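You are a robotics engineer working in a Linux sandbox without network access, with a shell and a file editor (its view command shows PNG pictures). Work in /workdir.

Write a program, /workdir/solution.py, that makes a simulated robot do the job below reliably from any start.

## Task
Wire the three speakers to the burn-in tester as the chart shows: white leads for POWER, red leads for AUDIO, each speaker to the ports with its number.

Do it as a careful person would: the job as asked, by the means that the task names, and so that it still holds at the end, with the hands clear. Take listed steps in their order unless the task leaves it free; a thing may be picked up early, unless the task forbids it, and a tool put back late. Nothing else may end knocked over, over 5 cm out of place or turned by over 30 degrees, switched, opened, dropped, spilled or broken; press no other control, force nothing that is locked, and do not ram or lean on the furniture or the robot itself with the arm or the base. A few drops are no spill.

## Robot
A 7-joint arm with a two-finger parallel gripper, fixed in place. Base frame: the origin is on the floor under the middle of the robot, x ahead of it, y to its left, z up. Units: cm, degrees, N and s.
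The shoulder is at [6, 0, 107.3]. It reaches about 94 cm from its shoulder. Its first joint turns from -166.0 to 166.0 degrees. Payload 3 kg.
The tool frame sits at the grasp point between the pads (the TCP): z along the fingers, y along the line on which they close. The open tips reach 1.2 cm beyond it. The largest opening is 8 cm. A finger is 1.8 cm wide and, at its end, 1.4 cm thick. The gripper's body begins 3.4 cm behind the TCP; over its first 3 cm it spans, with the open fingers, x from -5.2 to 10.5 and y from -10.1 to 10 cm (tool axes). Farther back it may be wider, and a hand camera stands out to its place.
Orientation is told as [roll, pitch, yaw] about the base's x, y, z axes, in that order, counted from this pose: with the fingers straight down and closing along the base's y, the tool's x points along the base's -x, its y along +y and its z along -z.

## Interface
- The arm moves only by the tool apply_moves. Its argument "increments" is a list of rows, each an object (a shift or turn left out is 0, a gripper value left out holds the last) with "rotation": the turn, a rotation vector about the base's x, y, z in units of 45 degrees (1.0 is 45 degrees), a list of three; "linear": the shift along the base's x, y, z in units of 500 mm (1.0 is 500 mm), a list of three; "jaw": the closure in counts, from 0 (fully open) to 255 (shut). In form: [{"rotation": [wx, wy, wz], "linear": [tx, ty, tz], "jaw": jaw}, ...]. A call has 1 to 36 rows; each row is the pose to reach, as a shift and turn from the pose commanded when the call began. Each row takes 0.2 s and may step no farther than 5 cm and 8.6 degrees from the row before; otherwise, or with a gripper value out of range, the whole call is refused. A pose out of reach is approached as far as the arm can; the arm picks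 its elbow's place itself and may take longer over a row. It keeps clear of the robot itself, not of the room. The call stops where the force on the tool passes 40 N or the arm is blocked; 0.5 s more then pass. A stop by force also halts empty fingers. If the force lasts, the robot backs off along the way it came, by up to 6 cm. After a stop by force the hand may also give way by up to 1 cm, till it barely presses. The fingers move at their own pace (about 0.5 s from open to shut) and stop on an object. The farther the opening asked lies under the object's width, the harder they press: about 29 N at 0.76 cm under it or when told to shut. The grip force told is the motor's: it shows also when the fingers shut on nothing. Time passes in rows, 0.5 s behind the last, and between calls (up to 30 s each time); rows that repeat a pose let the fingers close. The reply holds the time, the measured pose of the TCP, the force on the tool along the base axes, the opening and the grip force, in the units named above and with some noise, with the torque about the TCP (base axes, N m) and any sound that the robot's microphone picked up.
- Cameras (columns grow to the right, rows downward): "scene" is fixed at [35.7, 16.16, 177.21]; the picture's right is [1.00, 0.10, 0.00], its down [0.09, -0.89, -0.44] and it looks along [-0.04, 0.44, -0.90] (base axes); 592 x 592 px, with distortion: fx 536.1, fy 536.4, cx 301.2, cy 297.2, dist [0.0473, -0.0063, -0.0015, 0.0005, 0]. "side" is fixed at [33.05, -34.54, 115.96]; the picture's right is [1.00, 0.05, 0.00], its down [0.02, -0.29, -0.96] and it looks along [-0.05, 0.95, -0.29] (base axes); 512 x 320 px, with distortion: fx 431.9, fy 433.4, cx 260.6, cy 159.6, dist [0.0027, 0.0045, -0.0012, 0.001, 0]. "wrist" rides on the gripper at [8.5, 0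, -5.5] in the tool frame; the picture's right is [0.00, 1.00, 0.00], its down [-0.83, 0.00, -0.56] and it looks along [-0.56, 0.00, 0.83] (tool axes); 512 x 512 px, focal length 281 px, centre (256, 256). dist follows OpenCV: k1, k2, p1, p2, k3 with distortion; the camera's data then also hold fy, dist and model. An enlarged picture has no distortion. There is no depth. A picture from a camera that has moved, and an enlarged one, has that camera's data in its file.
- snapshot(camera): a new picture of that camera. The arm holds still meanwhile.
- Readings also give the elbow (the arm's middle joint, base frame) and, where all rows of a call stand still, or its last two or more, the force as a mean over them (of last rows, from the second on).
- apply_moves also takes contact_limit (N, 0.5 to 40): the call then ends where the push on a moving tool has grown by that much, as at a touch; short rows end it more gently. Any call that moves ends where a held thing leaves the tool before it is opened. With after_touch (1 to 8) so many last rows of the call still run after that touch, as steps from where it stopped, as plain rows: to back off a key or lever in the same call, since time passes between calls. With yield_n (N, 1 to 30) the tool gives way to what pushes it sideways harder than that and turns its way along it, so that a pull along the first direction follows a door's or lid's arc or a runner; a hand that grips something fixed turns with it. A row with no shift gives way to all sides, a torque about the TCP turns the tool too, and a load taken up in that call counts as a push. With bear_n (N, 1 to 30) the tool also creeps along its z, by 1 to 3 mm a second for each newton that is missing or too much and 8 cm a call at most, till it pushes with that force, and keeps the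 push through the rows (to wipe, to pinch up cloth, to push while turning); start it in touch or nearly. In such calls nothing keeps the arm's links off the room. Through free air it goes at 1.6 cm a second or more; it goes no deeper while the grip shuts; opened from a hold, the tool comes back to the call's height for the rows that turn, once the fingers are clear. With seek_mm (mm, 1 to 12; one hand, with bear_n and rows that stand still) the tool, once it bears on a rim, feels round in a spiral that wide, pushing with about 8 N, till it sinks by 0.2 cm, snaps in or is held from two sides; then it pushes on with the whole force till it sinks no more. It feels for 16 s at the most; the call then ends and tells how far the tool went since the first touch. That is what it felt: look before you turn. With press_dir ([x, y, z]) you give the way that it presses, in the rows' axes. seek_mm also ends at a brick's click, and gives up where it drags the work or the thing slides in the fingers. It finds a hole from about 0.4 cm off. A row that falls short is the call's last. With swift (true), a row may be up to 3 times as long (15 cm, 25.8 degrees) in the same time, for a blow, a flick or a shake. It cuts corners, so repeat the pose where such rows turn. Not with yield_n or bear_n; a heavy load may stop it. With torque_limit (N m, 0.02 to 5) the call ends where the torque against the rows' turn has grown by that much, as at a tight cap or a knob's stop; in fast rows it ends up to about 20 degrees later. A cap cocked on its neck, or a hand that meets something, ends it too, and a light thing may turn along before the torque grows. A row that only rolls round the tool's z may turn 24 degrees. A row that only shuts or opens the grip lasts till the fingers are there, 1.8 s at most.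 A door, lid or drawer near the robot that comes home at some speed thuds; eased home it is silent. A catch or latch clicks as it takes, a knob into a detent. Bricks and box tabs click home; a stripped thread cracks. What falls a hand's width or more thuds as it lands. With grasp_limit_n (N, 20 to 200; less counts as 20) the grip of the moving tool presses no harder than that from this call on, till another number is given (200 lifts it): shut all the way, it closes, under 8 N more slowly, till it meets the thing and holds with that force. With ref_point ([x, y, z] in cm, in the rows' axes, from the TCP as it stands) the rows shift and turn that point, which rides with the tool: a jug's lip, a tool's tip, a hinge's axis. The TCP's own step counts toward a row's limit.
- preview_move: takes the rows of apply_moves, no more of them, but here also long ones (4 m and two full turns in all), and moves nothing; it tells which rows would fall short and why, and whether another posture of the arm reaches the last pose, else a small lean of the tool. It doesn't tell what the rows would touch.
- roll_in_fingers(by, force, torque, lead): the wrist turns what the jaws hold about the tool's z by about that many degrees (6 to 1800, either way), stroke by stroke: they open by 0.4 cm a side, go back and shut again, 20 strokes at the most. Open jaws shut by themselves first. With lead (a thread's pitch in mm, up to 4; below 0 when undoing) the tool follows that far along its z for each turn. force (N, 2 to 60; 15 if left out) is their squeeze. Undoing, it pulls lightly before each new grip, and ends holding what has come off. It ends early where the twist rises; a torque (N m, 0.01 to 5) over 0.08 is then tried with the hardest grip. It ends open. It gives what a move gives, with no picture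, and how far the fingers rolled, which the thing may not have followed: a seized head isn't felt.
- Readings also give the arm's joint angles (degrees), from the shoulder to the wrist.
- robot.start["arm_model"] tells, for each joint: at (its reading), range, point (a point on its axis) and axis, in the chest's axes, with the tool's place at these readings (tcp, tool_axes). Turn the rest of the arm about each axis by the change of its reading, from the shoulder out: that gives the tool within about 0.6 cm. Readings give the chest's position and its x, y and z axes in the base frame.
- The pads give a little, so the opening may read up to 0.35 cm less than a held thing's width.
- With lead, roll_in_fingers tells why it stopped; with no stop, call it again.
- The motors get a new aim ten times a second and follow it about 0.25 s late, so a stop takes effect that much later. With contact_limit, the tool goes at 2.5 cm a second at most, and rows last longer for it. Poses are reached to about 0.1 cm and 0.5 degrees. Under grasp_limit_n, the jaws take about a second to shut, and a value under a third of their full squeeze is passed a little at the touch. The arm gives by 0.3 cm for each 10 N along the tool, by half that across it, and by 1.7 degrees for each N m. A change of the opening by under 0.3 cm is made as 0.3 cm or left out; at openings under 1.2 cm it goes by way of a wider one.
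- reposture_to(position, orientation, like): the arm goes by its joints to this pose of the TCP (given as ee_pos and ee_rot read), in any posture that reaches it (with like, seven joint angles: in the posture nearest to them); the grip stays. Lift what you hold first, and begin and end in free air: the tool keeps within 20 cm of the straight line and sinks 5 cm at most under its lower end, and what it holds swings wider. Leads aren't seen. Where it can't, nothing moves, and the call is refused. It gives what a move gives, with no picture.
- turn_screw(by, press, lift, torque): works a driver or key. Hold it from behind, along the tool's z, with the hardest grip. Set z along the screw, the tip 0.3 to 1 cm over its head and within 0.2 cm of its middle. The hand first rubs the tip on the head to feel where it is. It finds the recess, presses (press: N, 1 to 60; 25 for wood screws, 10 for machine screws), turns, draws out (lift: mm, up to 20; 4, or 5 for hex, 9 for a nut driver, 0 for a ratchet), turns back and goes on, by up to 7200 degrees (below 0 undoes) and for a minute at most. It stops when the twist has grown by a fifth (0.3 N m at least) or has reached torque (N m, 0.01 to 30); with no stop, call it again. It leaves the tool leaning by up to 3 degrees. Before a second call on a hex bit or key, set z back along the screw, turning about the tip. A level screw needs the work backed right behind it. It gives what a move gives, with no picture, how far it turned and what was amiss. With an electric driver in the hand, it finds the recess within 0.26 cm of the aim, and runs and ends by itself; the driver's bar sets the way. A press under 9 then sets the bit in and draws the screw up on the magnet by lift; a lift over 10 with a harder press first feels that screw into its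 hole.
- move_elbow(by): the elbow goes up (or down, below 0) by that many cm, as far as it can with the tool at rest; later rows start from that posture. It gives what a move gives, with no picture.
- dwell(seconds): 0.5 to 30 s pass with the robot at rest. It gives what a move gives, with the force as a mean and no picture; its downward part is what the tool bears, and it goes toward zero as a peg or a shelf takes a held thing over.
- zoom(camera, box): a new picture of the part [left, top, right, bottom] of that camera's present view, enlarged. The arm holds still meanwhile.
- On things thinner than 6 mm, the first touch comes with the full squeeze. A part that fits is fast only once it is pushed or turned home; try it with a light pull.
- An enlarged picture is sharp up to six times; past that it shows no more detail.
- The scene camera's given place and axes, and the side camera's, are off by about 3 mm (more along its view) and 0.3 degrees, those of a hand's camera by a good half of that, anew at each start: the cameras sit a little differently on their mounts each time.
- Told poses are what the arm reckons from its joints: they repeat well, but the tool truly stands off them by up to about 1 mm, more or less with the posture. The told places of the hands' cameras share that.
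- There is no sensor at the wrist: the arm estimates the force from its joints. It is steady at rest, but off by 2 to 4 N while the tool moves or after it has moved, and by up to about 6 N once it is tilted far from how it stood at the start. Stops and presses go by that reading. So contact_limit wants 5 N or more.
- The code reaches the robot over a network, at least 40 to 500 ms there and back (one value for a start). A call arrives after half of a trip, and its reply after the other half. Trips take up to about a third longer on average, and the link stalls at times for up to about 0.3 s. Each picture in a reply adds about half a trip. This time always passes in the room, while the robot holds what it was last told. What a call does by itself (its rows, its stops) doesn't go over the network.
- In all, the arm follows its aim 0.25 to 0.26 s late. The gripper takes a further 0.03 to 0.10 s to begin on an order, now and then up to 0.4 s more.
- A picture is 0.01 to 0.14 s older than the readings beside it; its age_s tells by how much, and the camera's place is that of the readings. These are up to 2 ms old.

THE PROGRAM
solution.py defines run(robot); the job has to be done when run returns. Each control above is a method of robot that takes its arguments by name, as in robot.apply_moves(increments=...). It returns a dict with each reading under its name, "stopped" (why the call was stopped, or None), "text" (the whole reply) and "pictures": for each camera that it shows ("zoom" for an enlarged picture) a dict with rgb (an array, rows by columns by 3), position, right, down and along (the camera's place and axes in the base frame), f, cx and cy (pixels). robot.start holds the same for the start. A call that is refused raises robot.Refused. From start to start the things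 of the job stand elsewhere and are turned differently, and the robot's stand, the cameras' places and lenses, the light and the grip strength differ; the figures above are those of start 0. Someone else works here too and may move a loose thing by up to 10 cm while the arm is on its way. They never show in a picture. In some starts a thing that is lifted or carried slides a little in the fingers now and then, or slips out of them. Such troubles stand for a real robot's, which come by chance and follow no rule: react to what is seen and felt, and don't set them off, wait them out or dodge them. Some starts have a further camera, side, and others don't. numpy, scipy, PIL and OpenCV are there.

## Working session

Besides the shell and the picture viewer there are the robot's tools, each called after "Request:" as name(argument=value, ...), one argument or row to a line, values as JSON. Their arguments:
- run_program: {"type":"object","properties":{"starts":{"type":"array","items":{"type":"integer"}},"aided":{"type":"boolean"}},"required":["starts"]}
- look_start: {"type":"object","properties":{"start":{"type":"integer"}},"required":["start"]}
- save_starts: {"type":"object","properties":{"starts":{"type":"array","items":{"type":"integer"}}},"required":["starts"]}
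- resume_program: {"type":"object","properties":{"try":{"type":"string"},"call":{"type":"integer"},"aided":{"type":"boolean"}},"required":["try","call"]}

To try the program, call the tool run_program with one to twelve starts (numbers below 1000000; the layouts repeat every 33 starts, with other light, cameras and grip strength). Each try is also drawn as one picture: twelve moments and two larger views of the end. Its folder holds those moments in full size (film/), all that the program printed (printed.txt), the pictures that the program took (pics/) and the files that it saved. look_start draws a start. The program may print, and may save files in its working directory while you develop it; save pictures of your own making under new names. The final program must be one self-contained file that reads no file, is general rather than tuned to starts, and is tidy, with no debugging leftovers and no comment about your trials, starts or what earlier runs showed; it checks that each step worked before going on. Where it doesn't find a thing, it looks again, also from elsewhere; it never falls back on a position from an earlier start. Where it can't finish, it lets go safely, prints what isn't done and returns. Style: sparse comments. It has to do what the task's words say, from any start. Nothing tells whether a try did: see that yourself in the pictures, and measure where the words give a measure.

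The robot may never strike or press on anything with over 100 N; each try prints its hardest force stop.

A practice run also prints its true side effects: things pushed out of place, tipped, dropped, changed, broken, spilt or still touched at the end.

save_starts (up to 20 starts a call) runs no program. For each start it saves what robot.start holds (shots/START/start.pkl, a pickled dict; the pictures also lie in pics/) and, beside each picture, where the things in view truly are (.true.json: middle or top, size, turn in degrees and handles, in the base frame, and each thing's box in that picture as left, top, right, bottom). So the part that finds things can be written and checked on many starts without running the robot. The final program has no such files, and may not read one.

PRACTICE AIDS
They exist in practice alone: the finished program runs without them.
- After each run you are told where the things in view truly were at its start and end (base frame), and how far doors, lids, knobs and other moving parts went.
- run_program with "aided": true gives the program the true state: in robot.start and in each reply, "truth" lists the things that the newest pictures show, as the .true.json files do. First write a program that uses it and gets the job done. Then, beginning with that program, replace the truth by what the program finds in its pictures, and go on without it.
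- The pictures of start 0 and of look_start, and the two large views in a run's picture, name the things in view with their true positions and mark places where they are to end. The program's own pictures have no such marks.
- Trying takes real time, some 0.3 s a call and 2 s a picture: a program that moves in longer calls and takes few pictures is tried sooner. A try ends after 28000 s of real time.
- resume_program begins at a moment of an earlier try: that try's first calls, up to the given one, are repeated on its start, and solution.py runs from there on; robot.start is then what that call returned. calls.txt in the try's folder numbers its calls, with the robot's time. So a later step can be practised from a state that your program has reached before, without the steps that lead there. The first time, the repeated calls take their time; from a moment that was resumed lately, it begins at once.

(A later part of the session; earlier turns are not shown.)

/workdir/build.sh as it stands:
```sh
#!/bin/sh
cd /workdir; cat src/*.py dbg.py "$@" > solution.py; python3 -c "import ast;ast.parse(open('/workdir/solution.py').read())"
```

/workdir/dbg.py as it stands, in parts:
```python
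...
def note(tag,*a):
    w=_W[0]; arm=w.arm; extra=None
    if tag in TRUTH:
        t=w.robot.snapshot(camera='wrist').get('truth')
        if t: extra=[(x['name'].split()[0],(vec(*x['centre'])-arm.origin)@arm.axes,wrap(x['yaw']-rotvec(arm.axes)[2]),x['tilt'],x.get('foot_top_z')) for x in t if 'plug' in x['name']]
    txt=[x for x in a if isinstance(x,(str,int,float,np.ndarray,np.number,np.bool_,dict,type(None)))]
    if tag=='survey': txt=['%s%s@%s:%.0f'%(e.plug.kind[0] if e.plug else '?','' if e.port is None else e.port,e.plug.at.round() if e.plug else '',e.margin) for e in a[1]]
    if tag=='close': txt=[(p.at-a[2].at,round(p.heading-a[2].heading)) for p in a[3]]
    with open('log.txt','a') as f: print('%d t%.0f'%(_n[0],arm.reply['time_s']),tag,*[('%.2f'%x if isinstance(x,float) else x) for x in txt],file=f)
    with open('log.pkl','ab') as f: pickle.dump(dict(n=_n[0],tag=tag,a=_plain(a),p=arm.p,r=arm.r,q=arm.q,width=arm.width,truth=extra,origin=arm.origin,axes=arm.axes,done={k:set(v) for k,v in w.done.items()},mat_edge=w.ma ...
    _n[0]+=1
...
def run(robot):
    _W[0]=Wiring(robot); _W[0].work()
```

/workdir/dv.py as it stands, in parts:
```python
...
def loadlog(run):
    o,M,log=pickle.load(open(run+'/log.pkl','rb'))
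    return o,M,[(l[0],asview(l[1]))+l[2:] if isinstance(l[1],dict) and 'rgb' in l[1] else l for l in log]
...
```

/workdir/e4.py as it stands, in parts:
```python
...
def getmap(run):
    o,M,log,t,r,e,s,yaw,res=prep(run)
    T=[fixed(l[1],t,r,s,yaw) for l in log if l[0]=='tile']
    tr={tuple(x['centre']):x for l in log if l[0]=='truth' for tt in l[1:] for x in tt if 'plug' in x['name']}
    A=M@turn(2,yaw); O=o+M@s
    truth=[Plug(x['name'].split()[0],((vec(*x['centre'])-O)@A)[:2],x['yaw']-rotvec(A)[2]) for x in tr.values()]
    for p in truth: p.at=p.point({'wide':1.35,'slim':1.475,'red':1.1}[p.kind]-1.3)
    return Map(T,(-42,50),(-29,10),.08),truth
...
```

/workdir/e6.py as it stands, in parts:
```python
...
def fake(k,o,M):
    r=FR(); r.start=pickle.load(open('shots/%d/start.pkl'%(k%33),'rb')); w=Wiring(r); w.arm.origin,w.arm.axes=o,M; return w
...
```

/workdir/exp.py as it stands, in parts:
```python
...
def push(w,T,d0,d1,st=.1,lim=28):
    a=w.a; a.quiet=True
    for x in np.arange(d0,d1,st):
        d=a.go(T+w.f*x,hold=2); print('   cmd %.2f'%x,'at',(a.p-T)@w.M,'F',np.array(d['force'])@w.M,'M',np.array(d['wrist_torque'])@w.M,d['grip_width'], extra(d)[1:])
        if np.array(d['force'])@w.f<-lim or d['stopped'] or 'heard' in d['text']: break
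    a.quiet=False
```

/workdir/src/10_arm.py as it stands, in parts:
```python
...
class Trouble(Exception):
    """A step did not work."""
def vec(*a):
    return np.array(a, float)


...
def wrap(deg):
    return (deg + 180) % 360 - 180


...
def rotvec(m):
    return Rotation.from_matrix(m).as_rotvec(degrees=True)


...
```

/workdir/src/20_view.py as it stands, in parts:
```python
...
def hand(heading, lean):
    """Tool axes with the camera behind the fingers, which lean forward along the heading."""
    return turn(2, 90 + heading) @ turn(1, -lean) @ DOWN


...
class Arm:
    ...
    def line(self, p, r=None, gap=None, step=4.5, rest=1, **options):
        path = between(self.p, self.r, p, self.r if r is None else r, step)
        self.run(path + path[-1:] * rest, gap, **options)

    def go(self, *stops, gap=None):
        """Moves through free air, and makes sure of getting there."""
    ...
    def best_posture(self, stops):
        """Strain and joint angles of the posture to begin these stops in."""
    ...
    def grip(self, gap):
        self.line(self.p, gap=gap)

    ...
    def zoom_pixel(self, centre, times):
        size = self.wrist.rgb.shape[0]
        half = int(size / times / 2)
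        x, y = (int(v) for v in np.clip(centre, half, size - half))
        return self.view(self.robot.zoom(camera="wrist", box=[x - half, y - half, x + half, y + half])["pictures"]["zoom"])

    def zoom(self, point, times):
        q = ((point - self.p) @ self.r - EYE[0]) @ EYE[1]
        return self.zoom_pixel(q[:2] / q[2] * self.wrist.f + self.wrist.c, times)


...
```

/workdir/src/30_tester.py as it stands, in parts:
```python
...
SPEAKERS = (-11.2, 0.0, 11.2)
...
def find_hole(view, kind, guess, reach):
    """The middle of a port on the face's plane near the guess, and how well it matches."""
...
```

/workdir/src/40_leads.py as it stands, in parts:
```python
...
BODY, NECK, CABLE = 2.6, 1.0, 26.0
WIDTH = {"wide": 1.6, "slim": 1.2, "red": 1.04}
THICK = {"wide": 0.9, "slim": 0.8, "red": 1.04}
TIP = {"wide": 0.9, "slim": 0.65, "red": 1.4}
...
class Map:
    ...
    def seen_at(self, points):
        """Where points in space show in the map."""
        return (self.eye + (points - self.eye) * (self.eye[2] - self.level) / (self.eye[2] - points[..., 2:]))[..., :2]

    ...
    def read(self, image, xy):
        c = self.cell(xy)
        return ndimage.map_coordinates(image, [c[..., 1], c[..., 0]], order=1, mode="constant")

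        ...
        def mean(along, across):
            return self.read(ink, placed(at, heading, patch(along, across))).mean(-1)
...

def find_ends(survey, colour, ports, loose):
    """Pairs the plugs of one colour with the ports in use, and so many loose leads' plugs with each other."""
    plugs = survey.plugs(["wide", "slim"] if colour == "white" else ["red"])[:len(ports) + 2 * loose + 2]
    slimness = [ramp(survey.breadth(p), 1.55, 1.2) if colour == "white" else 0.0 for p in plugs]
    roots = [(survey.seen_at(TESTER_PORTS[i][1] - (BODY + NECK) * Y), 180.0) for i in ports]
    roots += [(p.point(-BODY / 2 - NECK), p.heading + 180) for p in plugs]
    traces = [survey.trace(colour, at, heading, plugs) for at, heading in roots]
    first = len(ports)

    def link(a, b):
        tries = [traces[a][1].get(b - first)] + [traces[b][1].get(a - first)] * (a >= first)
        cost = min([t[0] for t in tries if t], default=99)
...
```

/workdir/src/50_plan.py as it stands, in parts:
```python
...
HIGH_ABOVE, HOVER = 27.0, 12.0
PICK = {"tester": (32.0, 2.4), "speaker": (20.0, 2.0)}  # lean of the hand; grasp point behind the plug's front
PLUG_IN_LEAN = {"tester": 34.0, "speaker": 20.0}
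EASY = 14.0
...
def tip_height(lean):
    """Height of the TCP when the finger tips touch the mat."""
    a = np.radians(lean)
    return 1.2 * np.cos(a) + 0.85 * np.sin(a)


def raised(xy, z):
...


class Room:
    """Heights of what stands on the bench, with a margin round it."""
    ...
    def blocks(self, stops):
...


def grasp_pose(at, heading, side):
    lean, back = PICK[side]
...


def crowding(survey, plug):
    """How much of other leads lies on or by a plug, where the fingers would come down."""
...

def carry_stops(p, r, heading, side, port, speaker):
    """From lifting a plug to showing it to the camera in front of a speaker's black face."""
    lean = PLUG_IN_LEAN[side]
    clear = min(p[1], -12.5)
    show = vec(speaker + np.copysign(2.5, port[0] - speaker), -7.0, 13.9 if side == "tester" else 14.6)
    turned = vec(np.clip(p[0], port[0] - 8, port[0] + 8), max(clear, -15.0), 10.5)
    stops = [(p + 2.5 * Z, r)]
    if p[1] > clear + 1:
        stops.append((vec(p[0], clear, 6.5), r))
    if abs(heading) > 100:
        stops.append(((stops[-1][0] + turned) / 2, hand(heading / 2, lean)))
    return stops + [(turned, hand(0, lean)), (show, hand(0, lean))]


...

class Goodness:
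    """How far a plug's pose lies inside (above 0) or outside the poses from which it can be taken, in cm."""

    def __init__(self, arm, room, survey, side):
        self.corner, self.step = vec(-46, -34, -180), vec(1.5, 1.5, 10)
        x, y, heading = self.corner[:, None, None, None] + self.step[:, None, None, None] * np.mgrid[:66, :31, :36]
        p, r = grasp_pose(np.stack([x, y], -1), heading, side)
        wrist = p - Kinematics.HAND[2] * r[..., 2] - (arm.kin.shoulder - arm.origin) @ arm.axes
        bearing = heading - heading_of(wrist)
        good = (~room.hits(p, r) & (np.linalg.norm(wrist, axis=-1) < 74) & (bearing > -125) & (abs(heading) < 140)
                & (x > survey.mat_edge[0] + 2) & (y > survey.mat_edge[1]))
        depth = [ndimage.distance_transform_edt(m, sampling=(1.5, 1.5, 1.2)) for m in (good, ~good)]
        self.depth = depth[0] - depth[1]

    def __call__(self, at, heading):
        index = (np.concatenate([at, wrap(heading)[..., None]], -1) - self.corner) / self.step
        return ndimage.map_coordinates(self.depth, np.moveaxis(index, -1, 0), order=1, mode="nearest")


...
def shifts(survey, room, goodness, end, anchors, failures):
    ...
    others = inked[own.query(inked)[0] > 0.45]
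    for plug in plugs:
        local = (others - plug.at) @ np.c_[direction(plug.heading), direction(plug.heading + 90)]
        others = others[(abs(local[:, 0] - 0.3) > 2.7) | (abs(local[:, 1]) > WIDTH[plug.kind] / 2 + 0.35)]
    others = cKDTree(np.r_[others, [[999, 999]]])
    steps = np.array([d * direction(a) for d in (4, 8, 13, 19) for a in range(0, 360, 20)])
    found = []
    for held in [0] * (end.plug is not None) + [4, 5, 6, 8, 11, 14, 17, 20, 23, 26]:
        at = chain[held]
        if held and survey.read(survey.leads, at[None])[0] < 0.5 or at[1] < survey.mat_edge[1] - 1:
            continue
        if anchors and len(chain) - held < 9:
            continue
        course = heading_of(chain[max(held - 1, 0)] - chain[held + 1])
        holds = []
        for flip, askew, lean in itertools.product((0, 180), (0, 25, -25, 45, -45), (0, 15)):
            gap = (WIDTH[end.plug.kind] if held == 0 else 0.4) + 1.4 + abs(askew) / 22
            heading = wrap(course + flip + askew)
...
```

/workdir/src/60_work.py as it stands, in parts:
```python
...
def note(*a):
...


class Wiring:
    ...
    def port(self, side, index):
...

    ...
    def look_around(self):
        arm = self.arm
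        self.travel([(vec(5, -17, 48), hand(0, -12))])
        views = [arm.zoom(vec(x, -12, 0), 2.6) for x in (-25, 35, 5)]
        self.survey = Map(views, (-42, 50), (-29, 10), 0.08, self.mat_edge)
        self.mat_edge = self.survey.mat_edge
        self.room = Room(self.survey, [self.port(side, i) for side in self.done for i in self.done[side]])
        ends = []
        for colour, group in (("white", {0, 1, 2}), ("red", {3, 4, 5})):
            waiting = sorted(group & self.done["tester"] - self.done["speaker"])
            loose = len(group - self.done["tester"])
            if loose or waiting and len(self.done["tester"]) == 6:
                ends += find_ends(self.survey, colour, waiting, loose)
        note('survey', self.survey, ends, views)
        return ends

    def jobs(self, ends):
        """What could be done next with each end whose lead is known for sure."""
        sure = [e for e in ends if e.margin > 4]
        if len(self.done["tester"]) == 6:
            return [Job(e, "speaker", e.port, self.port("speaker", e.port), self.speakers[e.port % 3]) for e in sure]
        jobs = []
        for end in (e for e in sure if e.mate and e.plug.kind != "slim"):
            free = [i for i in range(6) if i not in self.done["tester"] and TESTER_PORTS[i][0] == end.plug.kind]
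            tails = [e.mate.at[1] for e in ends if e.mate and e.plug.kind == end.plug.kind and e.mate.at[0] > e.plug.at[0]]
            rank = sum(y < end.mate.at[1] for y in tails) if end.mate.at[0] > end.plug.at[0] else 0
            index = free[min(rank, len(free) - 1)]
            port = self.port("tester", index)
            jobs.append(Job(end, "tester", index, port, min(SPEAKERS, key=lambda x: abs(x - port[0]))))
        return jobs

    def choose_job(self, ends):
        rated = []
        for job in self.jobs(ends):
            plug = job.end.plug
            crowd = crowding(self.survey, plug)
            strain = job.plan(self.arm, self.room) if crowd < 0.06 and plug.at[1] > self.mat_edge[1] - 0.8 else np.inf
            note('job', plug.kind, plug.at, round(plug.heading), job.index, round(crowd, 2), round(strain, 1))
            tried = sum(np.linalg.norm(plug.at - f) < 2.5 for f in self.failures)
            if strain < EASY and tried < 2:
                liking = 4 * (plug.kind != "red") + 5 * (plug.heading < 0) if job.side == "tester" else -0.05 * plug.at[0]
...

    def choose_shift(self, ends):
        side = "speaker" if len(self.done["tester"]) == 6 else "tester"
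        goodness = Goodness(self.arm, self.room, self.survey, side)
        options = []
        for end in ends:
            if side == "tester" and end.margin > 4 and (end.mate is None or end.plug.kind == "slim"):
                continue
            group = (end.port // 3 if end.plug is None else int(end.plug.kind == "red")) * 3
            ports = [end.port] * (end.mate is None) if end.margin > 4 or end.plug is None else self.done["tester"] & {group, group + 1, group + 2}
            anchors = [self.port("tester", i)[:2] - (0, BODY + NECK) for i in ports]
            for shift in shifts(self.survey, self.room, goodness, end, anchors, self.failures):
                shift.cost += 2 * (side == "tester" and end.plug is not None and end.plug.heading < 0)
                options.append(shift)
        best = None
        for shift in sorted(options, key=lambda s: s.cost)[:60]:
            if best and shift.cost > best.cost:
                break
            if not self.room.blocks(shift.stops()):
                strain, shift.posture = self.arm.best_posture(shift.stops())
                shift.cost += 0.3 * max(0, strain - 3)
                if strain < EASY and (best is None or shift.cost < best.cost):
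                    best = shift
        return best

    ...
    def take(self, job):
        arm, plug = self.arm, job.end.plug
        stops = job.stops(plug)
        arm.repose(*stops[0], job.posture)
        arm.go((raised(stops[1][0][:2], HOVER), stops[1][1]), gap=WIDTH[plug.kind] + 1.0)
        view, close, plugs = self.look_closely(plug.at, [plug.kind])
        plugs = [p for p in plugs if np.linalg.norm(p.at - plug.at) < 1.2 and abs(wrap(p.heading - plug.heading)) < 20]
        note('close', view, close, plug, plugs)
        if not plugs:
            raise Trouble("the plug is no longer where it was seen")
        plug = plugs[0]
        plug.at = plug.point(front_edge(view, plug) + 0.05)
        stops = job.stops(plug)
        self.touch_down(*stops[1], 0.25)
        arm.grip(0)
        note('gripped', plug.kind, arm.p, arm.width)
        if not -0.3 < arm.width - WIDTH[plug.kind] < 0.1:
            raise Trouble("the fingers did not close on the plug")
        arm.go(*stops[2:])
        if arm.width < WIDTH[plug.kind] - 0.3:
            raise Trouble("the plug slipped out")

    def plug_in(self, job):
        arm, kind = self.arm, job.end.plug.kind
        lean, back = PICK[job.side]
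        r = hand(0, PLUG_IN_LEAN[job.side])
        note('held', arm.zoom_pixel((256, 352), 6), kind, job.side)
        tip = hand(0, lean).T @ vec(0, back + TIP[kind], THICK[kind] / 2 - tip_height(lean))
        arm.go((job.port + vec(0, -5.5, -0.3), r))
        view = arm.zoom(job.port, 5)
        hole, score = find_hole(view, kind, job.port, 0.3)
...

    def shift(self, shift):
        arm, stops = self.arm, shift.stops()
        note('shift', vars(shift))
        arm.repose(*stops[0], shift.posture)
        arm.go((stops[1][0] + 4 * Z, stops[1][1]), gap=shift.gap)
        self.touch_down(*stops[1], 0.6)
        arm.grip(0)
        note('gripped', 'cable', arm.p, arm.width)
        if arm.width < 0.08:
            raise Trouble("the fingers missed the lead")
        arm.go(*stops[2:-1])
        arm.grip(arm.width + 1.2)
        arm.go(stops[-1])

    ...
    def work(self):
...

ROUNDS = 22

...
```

View /workdir/v/a.png

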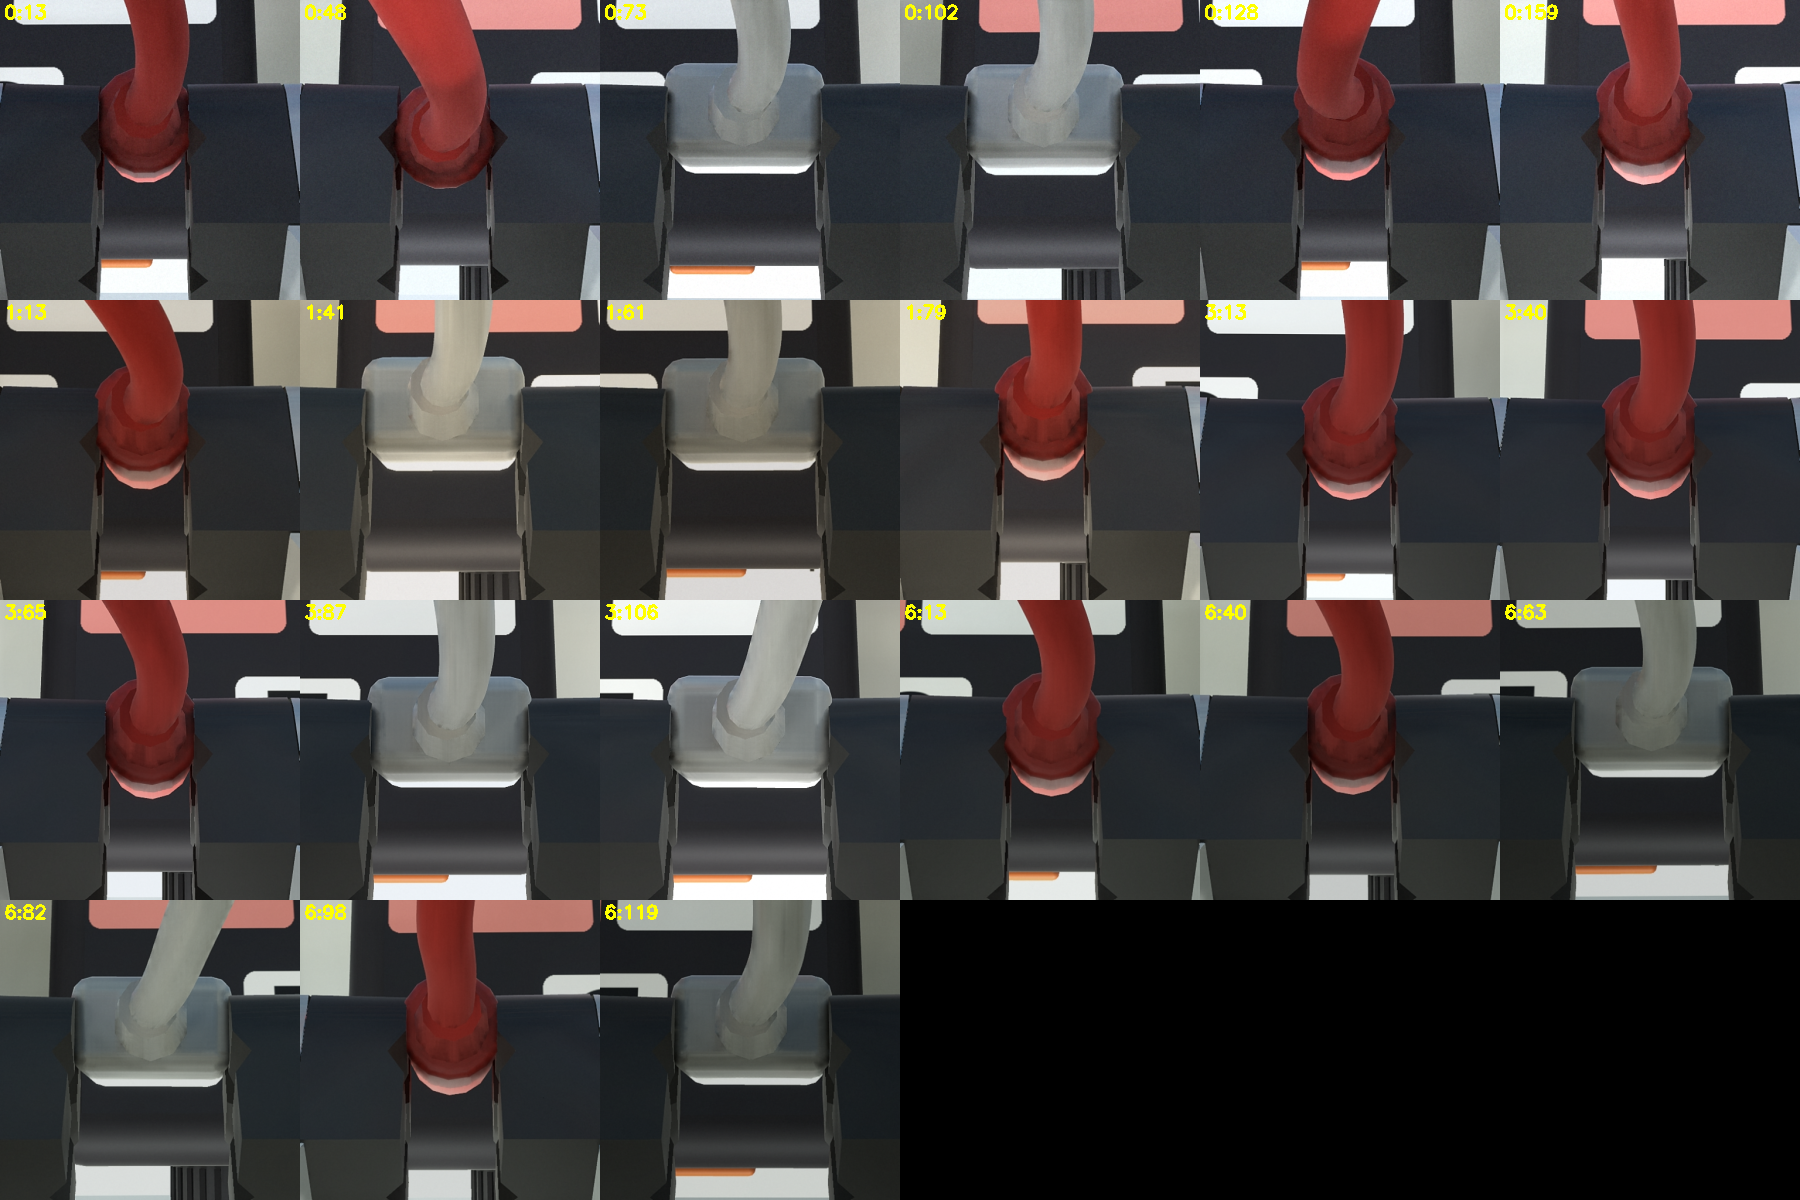

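```bash
cd /workdir && python3 - <<'E'
s=open('src/50_plan.py').read()
old=s[s.index("def carry_stops("):s.index("class Goodness:")]
new='''def show_pose(port, side):
    """Holding a plug up to the camera, with a speaker's black face behind it."""
    speaker = min(SPEAKERS, key=lambda x: abs(x - port[0]))
    return vec(speaker + np.copysign(2.5, port[0] - speaker), -7.0, 13.9 if side == "tester" else 14.6), hand(0, PLUG_IN_LEAN[side])


# A hanging lead is laid out to the side of its port, so that the six free ends fan out: x, y, z and heading.
LAYING = (((31, -9, 37, 45), (29, -9, 27, 45), (21, -9.5, 17, 35)),
          ((27, -13, 37, 45), (25, -13, 27, 45), (17, -12, 17, 30)),
          ((21, -16, 37, 45), (19, -16, 27, 45), (11, -13, 17, 25)))


def laying_stops(index):
    side, row = (-1, index) if index < 3 else (1, 5 - index)
    return [(vec(side * x, y, z), hand(side * heading, PLUG_IN_LEAN["tester"])) for x, y, z, heading in LAYING[row]]


class Job:
    """Taking one plug to one port."""

    def __init__(self, end, side, index, port):
        self.end, self.side, self.index, self.port = end, side, index, port
        self.posture = None

    def stops(self, plug):
        """From above the plug, down to it, and on to showing it to the camera."""
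        p, r = grasp_pose(plug.at, plug.heading, self.side)
        lean, clear = PLUG_IN_LEAN[self.side], min(p[1], -12.5)
        stops = [(raised(p[:2], HIGH_ABOVE), r), (p, r), (p + 2.5 * Z, r)]
        if p[1] > clear + 1:
            stops.append((vec(p[0], clear, 6.5), r))
        if self.side == "tester":
            stops.append((vec(p[0], clear, 22), r))
            rest = laying_stops(self.index)
            stops.append((vec(0.6 * p[0] + 0.4 * rest[0][0][0], clear, 37), hand(plug.heading / 2, lean)))
        else:
            rest = [(vec(np.clip(p[0], self.port[0] - 8, self.port[0] + 8), max(clear, -15.0), 12), hand(0, lean))]
            stops.append(((stops[-1][0] + rest[0][0]) / 2 + 2 * Z, hand(plug.heading / 2, lean)))
        return stops + rest + [show_pose(self.port, self.side)]

    def plan(self, arm, room):
        """The strain on the arm; infinite if the hand would hit something."""
        stops = self.stops(self.end.plug)
        if room.blocks(stops[:-1]):
            return np.inf
        r = stops[-1][1]
        stops += [(self.port + vec(0, -6, 0), r), (self.port + vec(0, -2, 1), r), (vec(self.port[0], -10, HIGH_ABOVE), r)]
        strain, self.posture = arm.best_posture(stops)
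        return strain


'''
s=s.replace(old,new)
s=s.replace('''        at = chain[held]
        if held and''','''        if held > len(chain) - 2:
            break
        at = chain[held]
        if held and''')
open('src/50_plan.py','w').write(s)

s=open('src/60_work.py').read()
old=s[s.index("    def jobs(self"):s.index("    def choose_shift(")]
new='''    def jobs(self, ends):
        """What could be done next with each end whose lead is known for sure."""
        if len(self.done["tester"]) == 6:
            return [Job(e, "speaker", e.port, self.port("speaker", e.port)) for e in ends if e.margin > 4]
        jobs = []
        for end in (e for e in ends if e.margin > 4 and e.mate and e.plug.kind != "slim"):
            index = next(i for i in ((0, 1, 2) if end.plug.kind == "wide" else (5, 4, 3)) if i not in self.done["tester"])
            jobs.append(Job(end, "tester", index, self.port("tester", index)))
        return jobs

    def choose_job(self, ends):
        rated = []
        for job in self.jobs(ends):
            plug = job.end.plug
            crowd = crowding(self.survey, plug)
            strain = job.plan(self.arm, self.room) if crowd < 0.06 and plug.at[1] > self.mat_edge[1] - 0.8 else np.inf
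            note('job', plug.kind, plug.at, round(plug.heading), job.index, round(crowd, 2), round(strain, 1))
            tried = sum(np.linalg.norm(plug.at - f) < 2.5 for f in self.failures)
            if strain < EASY and tried < 2:
                liking = -0.6 * job.end.cable[:, 1].mean() if job.side == "tester" else abs(job.port[0] - plug.at[0]) / 10
                rated.append((0.3 * strain + 20 * crowd + 6 * tried + liking, job))
        return min(rated, key=lambda t: t[0])[1] if rated else None

'''
s=s.replace(old,new)
s=s.replace('''        arm.go(*stops[2:])
        if arm.width <''','''        if job.side == "tester":
            arm.go(*stops[2:-3])
            note('hang', job.index)
        arm.go(*stops[-3 if job.side == "tester" else 2:])
        if arm.width <''')
old=s[s.index("    def plug_in("):s.index("    def shift(self")]
new='''    def push(self, touch, limit):
        """Pushes along the port in small steps; tells whether the plug snapped in, was blocked, or is part way in."""
        arm, rest, sent, outcome = self.arm, self.arm.force.copy(), self.arm.p.copy(), "part way"
        for _ in range(30):
            step = 0.15 * Y + (touch - arm.p) * vec(0.5, 0, 0.5) * (arm.p[1] < touch[1])
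            sent += step
            arm.line(arm.p + step, arm.r)
            force = (rest - arm.force)[1]
            note('push', arm.p - touch, arm.force - rest, arm.width, "snap" in arm.reply["text"], arm.stopped)
            if "snap" in arm.reply["text"]:
                outcome = "home"
            elif force > 9 and arm.p[1] < touch[1] + 0.22:
                outcome = "blocked"
            if outcome != "part way" or arm.stopped or force > 32 or arm.p[1] > limit:
                break
        if not arm.stopped:
            arm.line(arm.p + (arm.p - sent), arm.r)
        return outcome

    def plug_in(self, job):
        arm, kind = self.arm, job.end.plug.kind
        lean, back = PICK[job.side]
        r = hand(0, PLUG_IN_LEAN[job.side])
        note('held', arm.zoom_pixel((256, 352), 6), kind, job.side)
        tip = hand(0, lean).T @ vec(0, back + TIP[kind], THICK[kind] / 2 - tip_height(lean))
        arm.go((job.port + vec(0, -5.5, -0.3), r))
        view = arm.zoom(job.port, 5)
        hole, score = find_hole(view, kind, job.port, 0.3)
        note('hole', view, hole - job.port, score)
        if score < 0.7:
            hole = job.port
        touch = hole - r @ tip
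        arm.go((touch - 0.6 * Y, r))
        arm.line(touch - 0.15 * Y, r)
        limit = -2.1 if job.side == "tester" else -1.6
        outcome = self.push(touch, limit)
        if outcome == "part way":
            arm.grip(WIDTH[kind] + 0.5)
            corner = r @ vec(-0.9, 0, 1.2)
            behind = hole - (BODY + 0.6 * TIP[kind]) * Y - corner - 0.25 * Z
            arm.go((vec(hole[0], behind[1], arm.p[2]), r), (behind, r))
            arm.grip(0)
            note('regrip', arm.zoom_pixel((256, 352), 4), arm.width)
            outcome = self.push(behind - 9 * Y, limit)
        note('pushed', kind, job.side, job.index, outcome)
        if outcome != "home":
            arm.go((arm.p - 3.5 * Y, r))
            raise Trouble("the plug did not snap in")
        arm.grip(WIDTH[kind] + 0.8)
        self.done[job.side].add(job.index)
        arm.go((arm.p + vec(0, -0.6, 2), r), (vec(arm.p[0], -6, arm.p[2] + 8), r), (vec(arm.p[0], -10, HIGH_ABOVE), r))

'''
s=s.replace(old,new)
s=s.replace("ends += find_ends(self.survey, colour, waiting, loose)","ends += find_ends(self.survey, colour, waiting, loose, plugged)")
s=s.replace('''        self.room = Room(self.survey, [self.port(side, i) for side in self.done for i in self.done[side]])
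''','''        plugged = [self.port(side, i) for side in self.done for i in self.done[side]]
        self.room = Room(self.survey, plugged)
''')
s=s.replace("ROUNDS = 22","ROUNDS = 20")
open('src/60_work.py','w').write(s)

s=open('src/40_leads.py').read()
s=s.replace("def find_ends(survey, colour, ports, loose):","def find_ends(survey, colour, ports, loose, plugged):")
s=s.replace('''    plugs = survey.plugs(["wide", "slim"] if colour == "white" else ["red"])[:len(ports) + 2 * loose + 2]
''','''    seated = [survey.seen_at(port - BODY / 2 * Y) for port in plugged]
    plugs = [plug for plug in survey.plugs(["wide", "slim"] if colour == "white" else ["red"])
             if all(np.linalg.norm((plug.at - at) * (1.6, 1)) > 1.3 for at in seated)][:len(ports) + 2 * loose + 2]
''')
open('src/40_leads.py','w').write(s)

s=open('dbg.py').read()
s=s.replace('''    txt=[x for''','''    if tag=='hang':
        for cam in ('side','scene'):
            if cam in w.robot.start['pictures']: rep=w.robot.snapshot(camera=cam)
        t=rep.get('truth')
        if t: extra=[(x['name'].split()[0],(vec(*x['centre'])-arm.origin)@arm.axes,wrap(x['yaw']-rotvec(arm.axes)[2]),x['tilt'],x.get('foot_top_z')) for x in t if 'plug' in x['name']]
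        a+=(arm.p,str([(e[0],e[1],e[3]) for e in extra or [] if e[1][2]>3.5 or e[3]>30]))
    txt=[x for''')
s=s.replace("    _W[0]=Wiring(robot); _W[0].work()","""    _W[0]=Wiring(robot)
    try: _W[0].work()
    except Exception:
        import traceback
        with open('log.txt','a') as f: f.write(traceback.format_exc())
        print('CRASH',traceback.format_exc().splitlines()[-1])""")
open('dbg.py','w').write(s)
E
./build.sh; cat > t4.py <<'E'
from dv import *
import e6
E
sed -n 1,40p e6.py
```

```text
from e4 import *
import dv
class FR:
    Refused=Exception
def fake(k,o,M):
    r=FR(); r.start=pickle.load(open('shots/%d/start.pkl'%(k%33),'rb')); w=Wiring(r); w.arm.origin,w.arm.axes=o,M; return w
if __name__=='__main__':
  for run in sorted(glob.glob('runs/011_*')):
    m,truth=getmap(run); o,M,log=loadlog(run); w=fake(int(run[14:]),o,M); w.survey=m; w.mat_edge=m.mat_edge; w.room=Room(m,[])
    ends=find_ends(m,'white',[],3)+find_ends(m,'red',[],3); L=[]
    dv.note=lambda t,*a:L.append('%s%s/%d>%d c%.2f s%.1f'%(a[0][0],a[1].round().astype(int),a[2],a[3],a[4],a[5]))
    t=time.time(); j=w.choose_job(ends); t1=time.time(); s=w.choose_shift(ends)
    print(run[9:],' | '.join(L),'%.1f %.1f'%(t1-t,time.time()-t1))
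```

```bash
cd /workdir && cat > e7.py <<'E'
from e6 import *
for run in sorted(glob.glob('runs/011_*')):
    m,truth=getmap(run); o,M,log=loadlog(run); w=fake(int(run[14:]),o,M); w.survey=m; w.mat_edge=m.mat_edge; w.room=Room(m,[])
    ends=find_ends(m,'white',[],3,[])+find_ends(m,'red',[],3,[]); L=[]
    for j in w.jobs(ends):
        p=j.end.plug; L.append('%s(%d,%d)/%d s%.0f'%(p.kind[0],*p.at.round(),p.heading,j.plan(w.arm,w.room)))
    print(run[9:],((w.arm.kin.shoulder-o)@M).round()[:2],' | '.join(L))
E
python3 e7.py
```

```text
start0 [ 19. -70.] w(-23,-11)/95 sinf | w(-29,-4)/82 s170 | w(-29,-18)/78 s145 | r(0,-16)/104 s4 | r(23,-7)/-97 sinf | r(-4,-2)/54 sinf | r(20,-20)/-122 s55 | r(-8,-3)/80 sinf | r(29,-12)/-92 s4
start1 [ 13. -65.] w(-34,-21)/83 s8 | w(-29,0)/75 sinf | w(-33,-18)/88 s8 | r(-4,-10)/97 sinf | r(13,-13)/95 s12 | r(31,7)/-32 sinf | r(37,-16)/-109 sinf | r(43,-13)/-95 sinf | r(26,-10)/-98 s5
start10 [ 10. -59.] w(-22,-8)/95 sinf | w(-34,5)/72 sinf | w(-32,-24)/89 s5 | r(26,-7)/-86 s41 | r(28,-23)/-111 s51 | r(-4,-9)/92 sinf | r(5,-19)/97 s2 | r(35,-18)/-104 s36 | r(0,-12)/73 s27
start14 [ 24. -68.] w(-25,-24)/89 s122 | w(-33,-12)/99 s122 | w(-27,-12)/95 s123 | r(7,-16)/90 s3 | r(27,-13)/-86 s5 | r(33,-22)/-94 s16 | r(37,-15)/-88 s5 | r(3,-20)/85 s4 | r(-3,-15)/93 s3
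start17 [ 18. -65.] w(-25,-6)/84 sinf | w(-34,-21)/85 s10 | w(-24,-24)/88 s12 | r(29,-1)/-85 sinf | r(24,-6)/-91 sinf | r(-1,-7)/99 sinf | r(-6,-2)/94 sinf | r(0,-19)/86 s9 | r(31,-20)/-92 s25
start20 [ 23. -60.] w(-23,-3)/85 sinf | w(-31,0)/72 s26 | w(-29,-24)/88 s25 | r(21,-1)/-85 sinf | r(29,-5)/-69 s12 | r(40,-14)/-77 sinf | r(11,-21)/101 s9 | r(0,-16)/109 s10 | r(-9,-1)/88 sinf
start21 [ 23. -59.] w(-27,-22)/84 s26 | w(-20,-6)/91 sinf | w(-24,-12)/102 s26 | r(19,0)/-75 sinf | r(27,-6)/-88 s18 | r(3,-19)/91 s9 | r(7,-23)/-165 s1130 | r(34,-19)/-91 s33 | r(-3,-4)/80 sinf
start27 [ 24. -67.] w(-24,-11)/95 s124 | w(-36,-8)/88 s116 | w(-24,-24)/89 s119 | r(29,-12)/-89 s5 | r(33,-16)/-88 s15 | r(34,-20)/-90 s17 | r(3,-20)/89 s3 | r(2,-17)/90 s3 | r(-1,-12)/88 s2
start3 [ 20. -69.] w(-26,-1)/75 sinf | w(-32,-9)/97 s110 | w(-34,-23)/88 s107 | r(6,-13)/89 s2 | r(6,-19)/88 s3 | r(23,-14)/-88 s5 | r(-7,-15)/90 s2 | r(36,-19)/-90 s12 | r(36,-12)/-89 s3
start31 [ 29. -58.] w(-24,0)/72 sinf | w(-34,-18)/87 s119 | w(-35,-24)/90 s118 | r(12,-18)/97 s9 | r(40,7)/-68 sinf | r(26,-14)/-100 s9 | r(12,-5)/111 sinf | r(-4,-9)/78 sinf | r(42,-14)/-81 sinf
start6 [  9. -58.] w(-21,-18)/133 s9 | w(-33,-6)/76 s6 | w(-30,-23)/88 s7 | r(-1,-2)/67 sinf | r(5,-13)/96 s2 | r(43,-12)/-80 sinf | r(13,-18)/99 s2 | r(36,-9)/-83 sinf | r(28,-7)/-85 s53
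start7 [ 24. -69.] w(-33,-8)/95 s122 | w(-34,-2)/76 s140 | w(-15,-18)/143 s128 | r(7,-13)/89 s3 | r(3,-21)/89 s3 | r(-4,-15)/89 s4 | r(26,-15)/-89 s6 | r(33,-21)/-90 s11 | r(38,-12)/-89 sinf
```

```bash
cd /workdir && cat > e8.py <<'E'
from e6 import *
W=[]
for k in (0,3,6,7,14,31,21):
    o,M,log=loadlog('runs/011_start%d'%k); W.append(fake(k,o,M))
for x,y,z,h,l in [(-31,-9,35,0,34),(-31,-9,35,20,34),(-31,-9,35,0,60),(-31,-9,35,30,60),(-31,-12,33,40,60),(-31,-14,33,60,45),(-26,-14,35,0,34),(-26,-14,35,0,55),(-21,-16,35,0,34),(-21,-16,35,-25,34),(31,-9,35,45,34),(31,-9,35,0,34),(31,-9,35,20,55),(21,-16,35,45,34),(21,-16,35,0,34)]:
    s=np.sign(x); st=[(vec(x,y,z),hand(h,l)),(vec(x*.92,y,z-10),hand(h,l)),(vec(x-s*10,-11,17),hand(h/2,(l+34)/2)),show_pose(vec(s*9,0,3),'tester'),(vec(s*9,-6,3),hand(0,34))]
    print((x,y,z,h,l),[round(w.arm.best_posture(st)[0]) if w.arm.best_posture(st)[1] is not None else None for w in W])
E
python3 e8.py
```

```text
(-31, -9, 35, 0, 34) [1, 1, 3, 1, 1, 1, 7]
(-31, -9, 35, 20, 34) [1, 1, 6, 1, 1, 1, 8]
(-31, -9, 35, 0, 60) [3, 1, 6, 1, 1, 3, 7]
(-31, -9, 35, 30, 60) [2, 2, 3, 2, 2, 5, 5]
(-31, -12, 33, 40, 60) [2, 2, 3, 2, 2, 6, 5]
(-31, -14, 33, 60, 45) [1, 1, 3, 2, 1, 1, 5]
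(-26, -14, 35, 0, 34) [1, 1, 3, 1, 1, 1, 6]
(-26, -14, 35, 0, 55) [6, 2, 6, 1, 1, 3, 7]
(-21, -16, 35, 0, 34) [1, 1, 3, 1, 1, 1, 5]
(-21, -16, 35, -25, 34) [1, 1, 7, 1, 1, 1, 10]
(31, -9, 35, 45, 34) [6, 4, 1, 5, 5, 8, 9]
(31, -9, 35, 0, 34) [2, 2, 1, 2, 2, 3, 2]
(31, -9, 35, 20, 55) [12, 4, 1, 11, 5, 3, 22]
(21, -16, 35, 45, 34) [6, 3, 1, 4, 4, 6, 8]
(21, -16, 35, 0, 34) [2, 2, 2, 3, 2, 3, 2]
```

```bash
cd /workdir && python3 - <<'E'
s=open('src/50_plan.py').read()
old=s[s.index("# A hanging lead is laid out"):s.index("class Job:")]
new='''# A hanging lead is laid out to the side of its port, so that the six free ends fan out.
LAYING = (((35, -6, 36), (33, -6, 26), (23, -7, 17)),
          ((30, -10.5, 36), (28, -10.5, 26), (18, -9.5, 17)),
          ((23, -14.5, 36), (21, -14.5, 26), (11, -11, 17)))


def laying_stops(index):
    side, row = (-1, index) if index < 3 else (1, 5 - index)
    return [(vec(side * x, y, z), hand(0, PLUG_IN_LEAN["tester"])) for x, y, z in LAYING[row]]


'''
s=s.replace(old,new)
s=s.replace("clear, 37), hand(plug.heading / 2, lean)","clear, 34), hand(plug.heading / 2, lean)")
open('src/50_plan.py','w').write(s)
E
./build.sh; python3 e7.py | sed 's/ | r[^|]*sinf//g'
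```

```text
start0 [ 19. -70.] w(-23,-11)/95 sinf | w(-29,-4)/82 s13 | w(-29,-18)/78 s5 | r(0,-16)/104 s4 | r(20,-20)/-122 s33 | r(29,-12)/-92 s2
start1 [ 13. -65.] w(-34,-21)/83 s5 | w(-29,0)/75 sinf | w(-33,-18)/88 s6 | r(13,-13)/95 s12 | r(26,-10)/-98 s4
start10 [ 10. -59.] w(-22,-8)/95 sinf | w(-34,5)/72 sinf | w(-32,-24)/89 s3 | r(26,-7)/-86 s23 | r(28,-23)/-111 s32 | r(5,-19)/97 s3 | r(35,-18)/-104 s19 | r(0,-12)/73 s26
start14 [ 24. -68.] w(-25,-24)/89 s21 | w(-33,-12)/99 s11 | w(-27,-12)/95 s15 | r(7,-16)/90 s3 | r(27,-13)/-86 s3 | r(33,-22)/-94 s4 | r(37,-15)/-88 s3 | r(3,-20)/85 s6 | r(-3,-15)/93 s2
start17 [ 18. -65.] w(-25,-6)/84 sinf | w(-34,-21)/85 s4 | w(-24,-24)/88 s4 | r(0,-19)/86 s9 | r(31,-20)/-92 s29
start20 [ 23. -60.] w(-23,-3)/85 sinf | w(-31,0)/72 s11 | w(-29,-24)/88 s8 | r(29,-5)/-69 s55 | r(11,-21)/101 s14 | r(0,-16)/109 s13
start21 [ 23. -59.] w(-27,-22)/84 s8 | w(-20,-6)/91 sinf | w(-24,-12)/102 s11 | r(27,-6)/-88 s27 | r(3,-19)/91 s9 | r(7,-23)/-165 s610 | r(34,-19)/-91 s113
start27 [ 24. -67.] w(-24,-11)/95 s10 | w(-36,-8)/88 s12 | w(-24,-24)/89 s15 | r(29,-12)/-89 s3 | r(33,-16)/-88 s6 | r(34,-20)/-90 s6 | r(3,-20)/89 s6 | r(2,-17)/90 s2 | r(-1,-12)/88 s3
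start3 [ 20. -69.] w(-26,-1)/75 sinf | w(-32,-9)/97 s5 | w(-34,-23)/88 s2 | r(6,-13)/89 s2 | r(6,-19)/88 s2 | r(23,-14)/-88 s5 | r(-7,-15)/90 s3 | r(36,-19)/-90 s5 | r(36,-12)/-89 s2
start31 [ 29. -58.] w(-24,0)/72 sinf | w(-34,-18)/87 s2 | w(-35,-24)/90 s2 | r(12,-18)/97 s13 | r(26,-14)/-100 s55
start6 [  9. -58.] w(-21,-18)/133 s6 | w(-33,-6)/76 s10 | w(-30,-23)/88 s6 | r(5,-13)/96 s2 | r(13,-18)/99 s2 | r(28,-7)/-85 s27
start7 [ 24. -69.] w(-33,-8)/95 s104 | w(-34,-2)/76 s140 | w(-15,-18)/143 s103 | r(7,-13)/89 s4 | r(3,-21)/89 s4 | r(-4,-15)/89 s3 | r(26,-15)/-89 s3 | r(33,-21)/-90 s3
```

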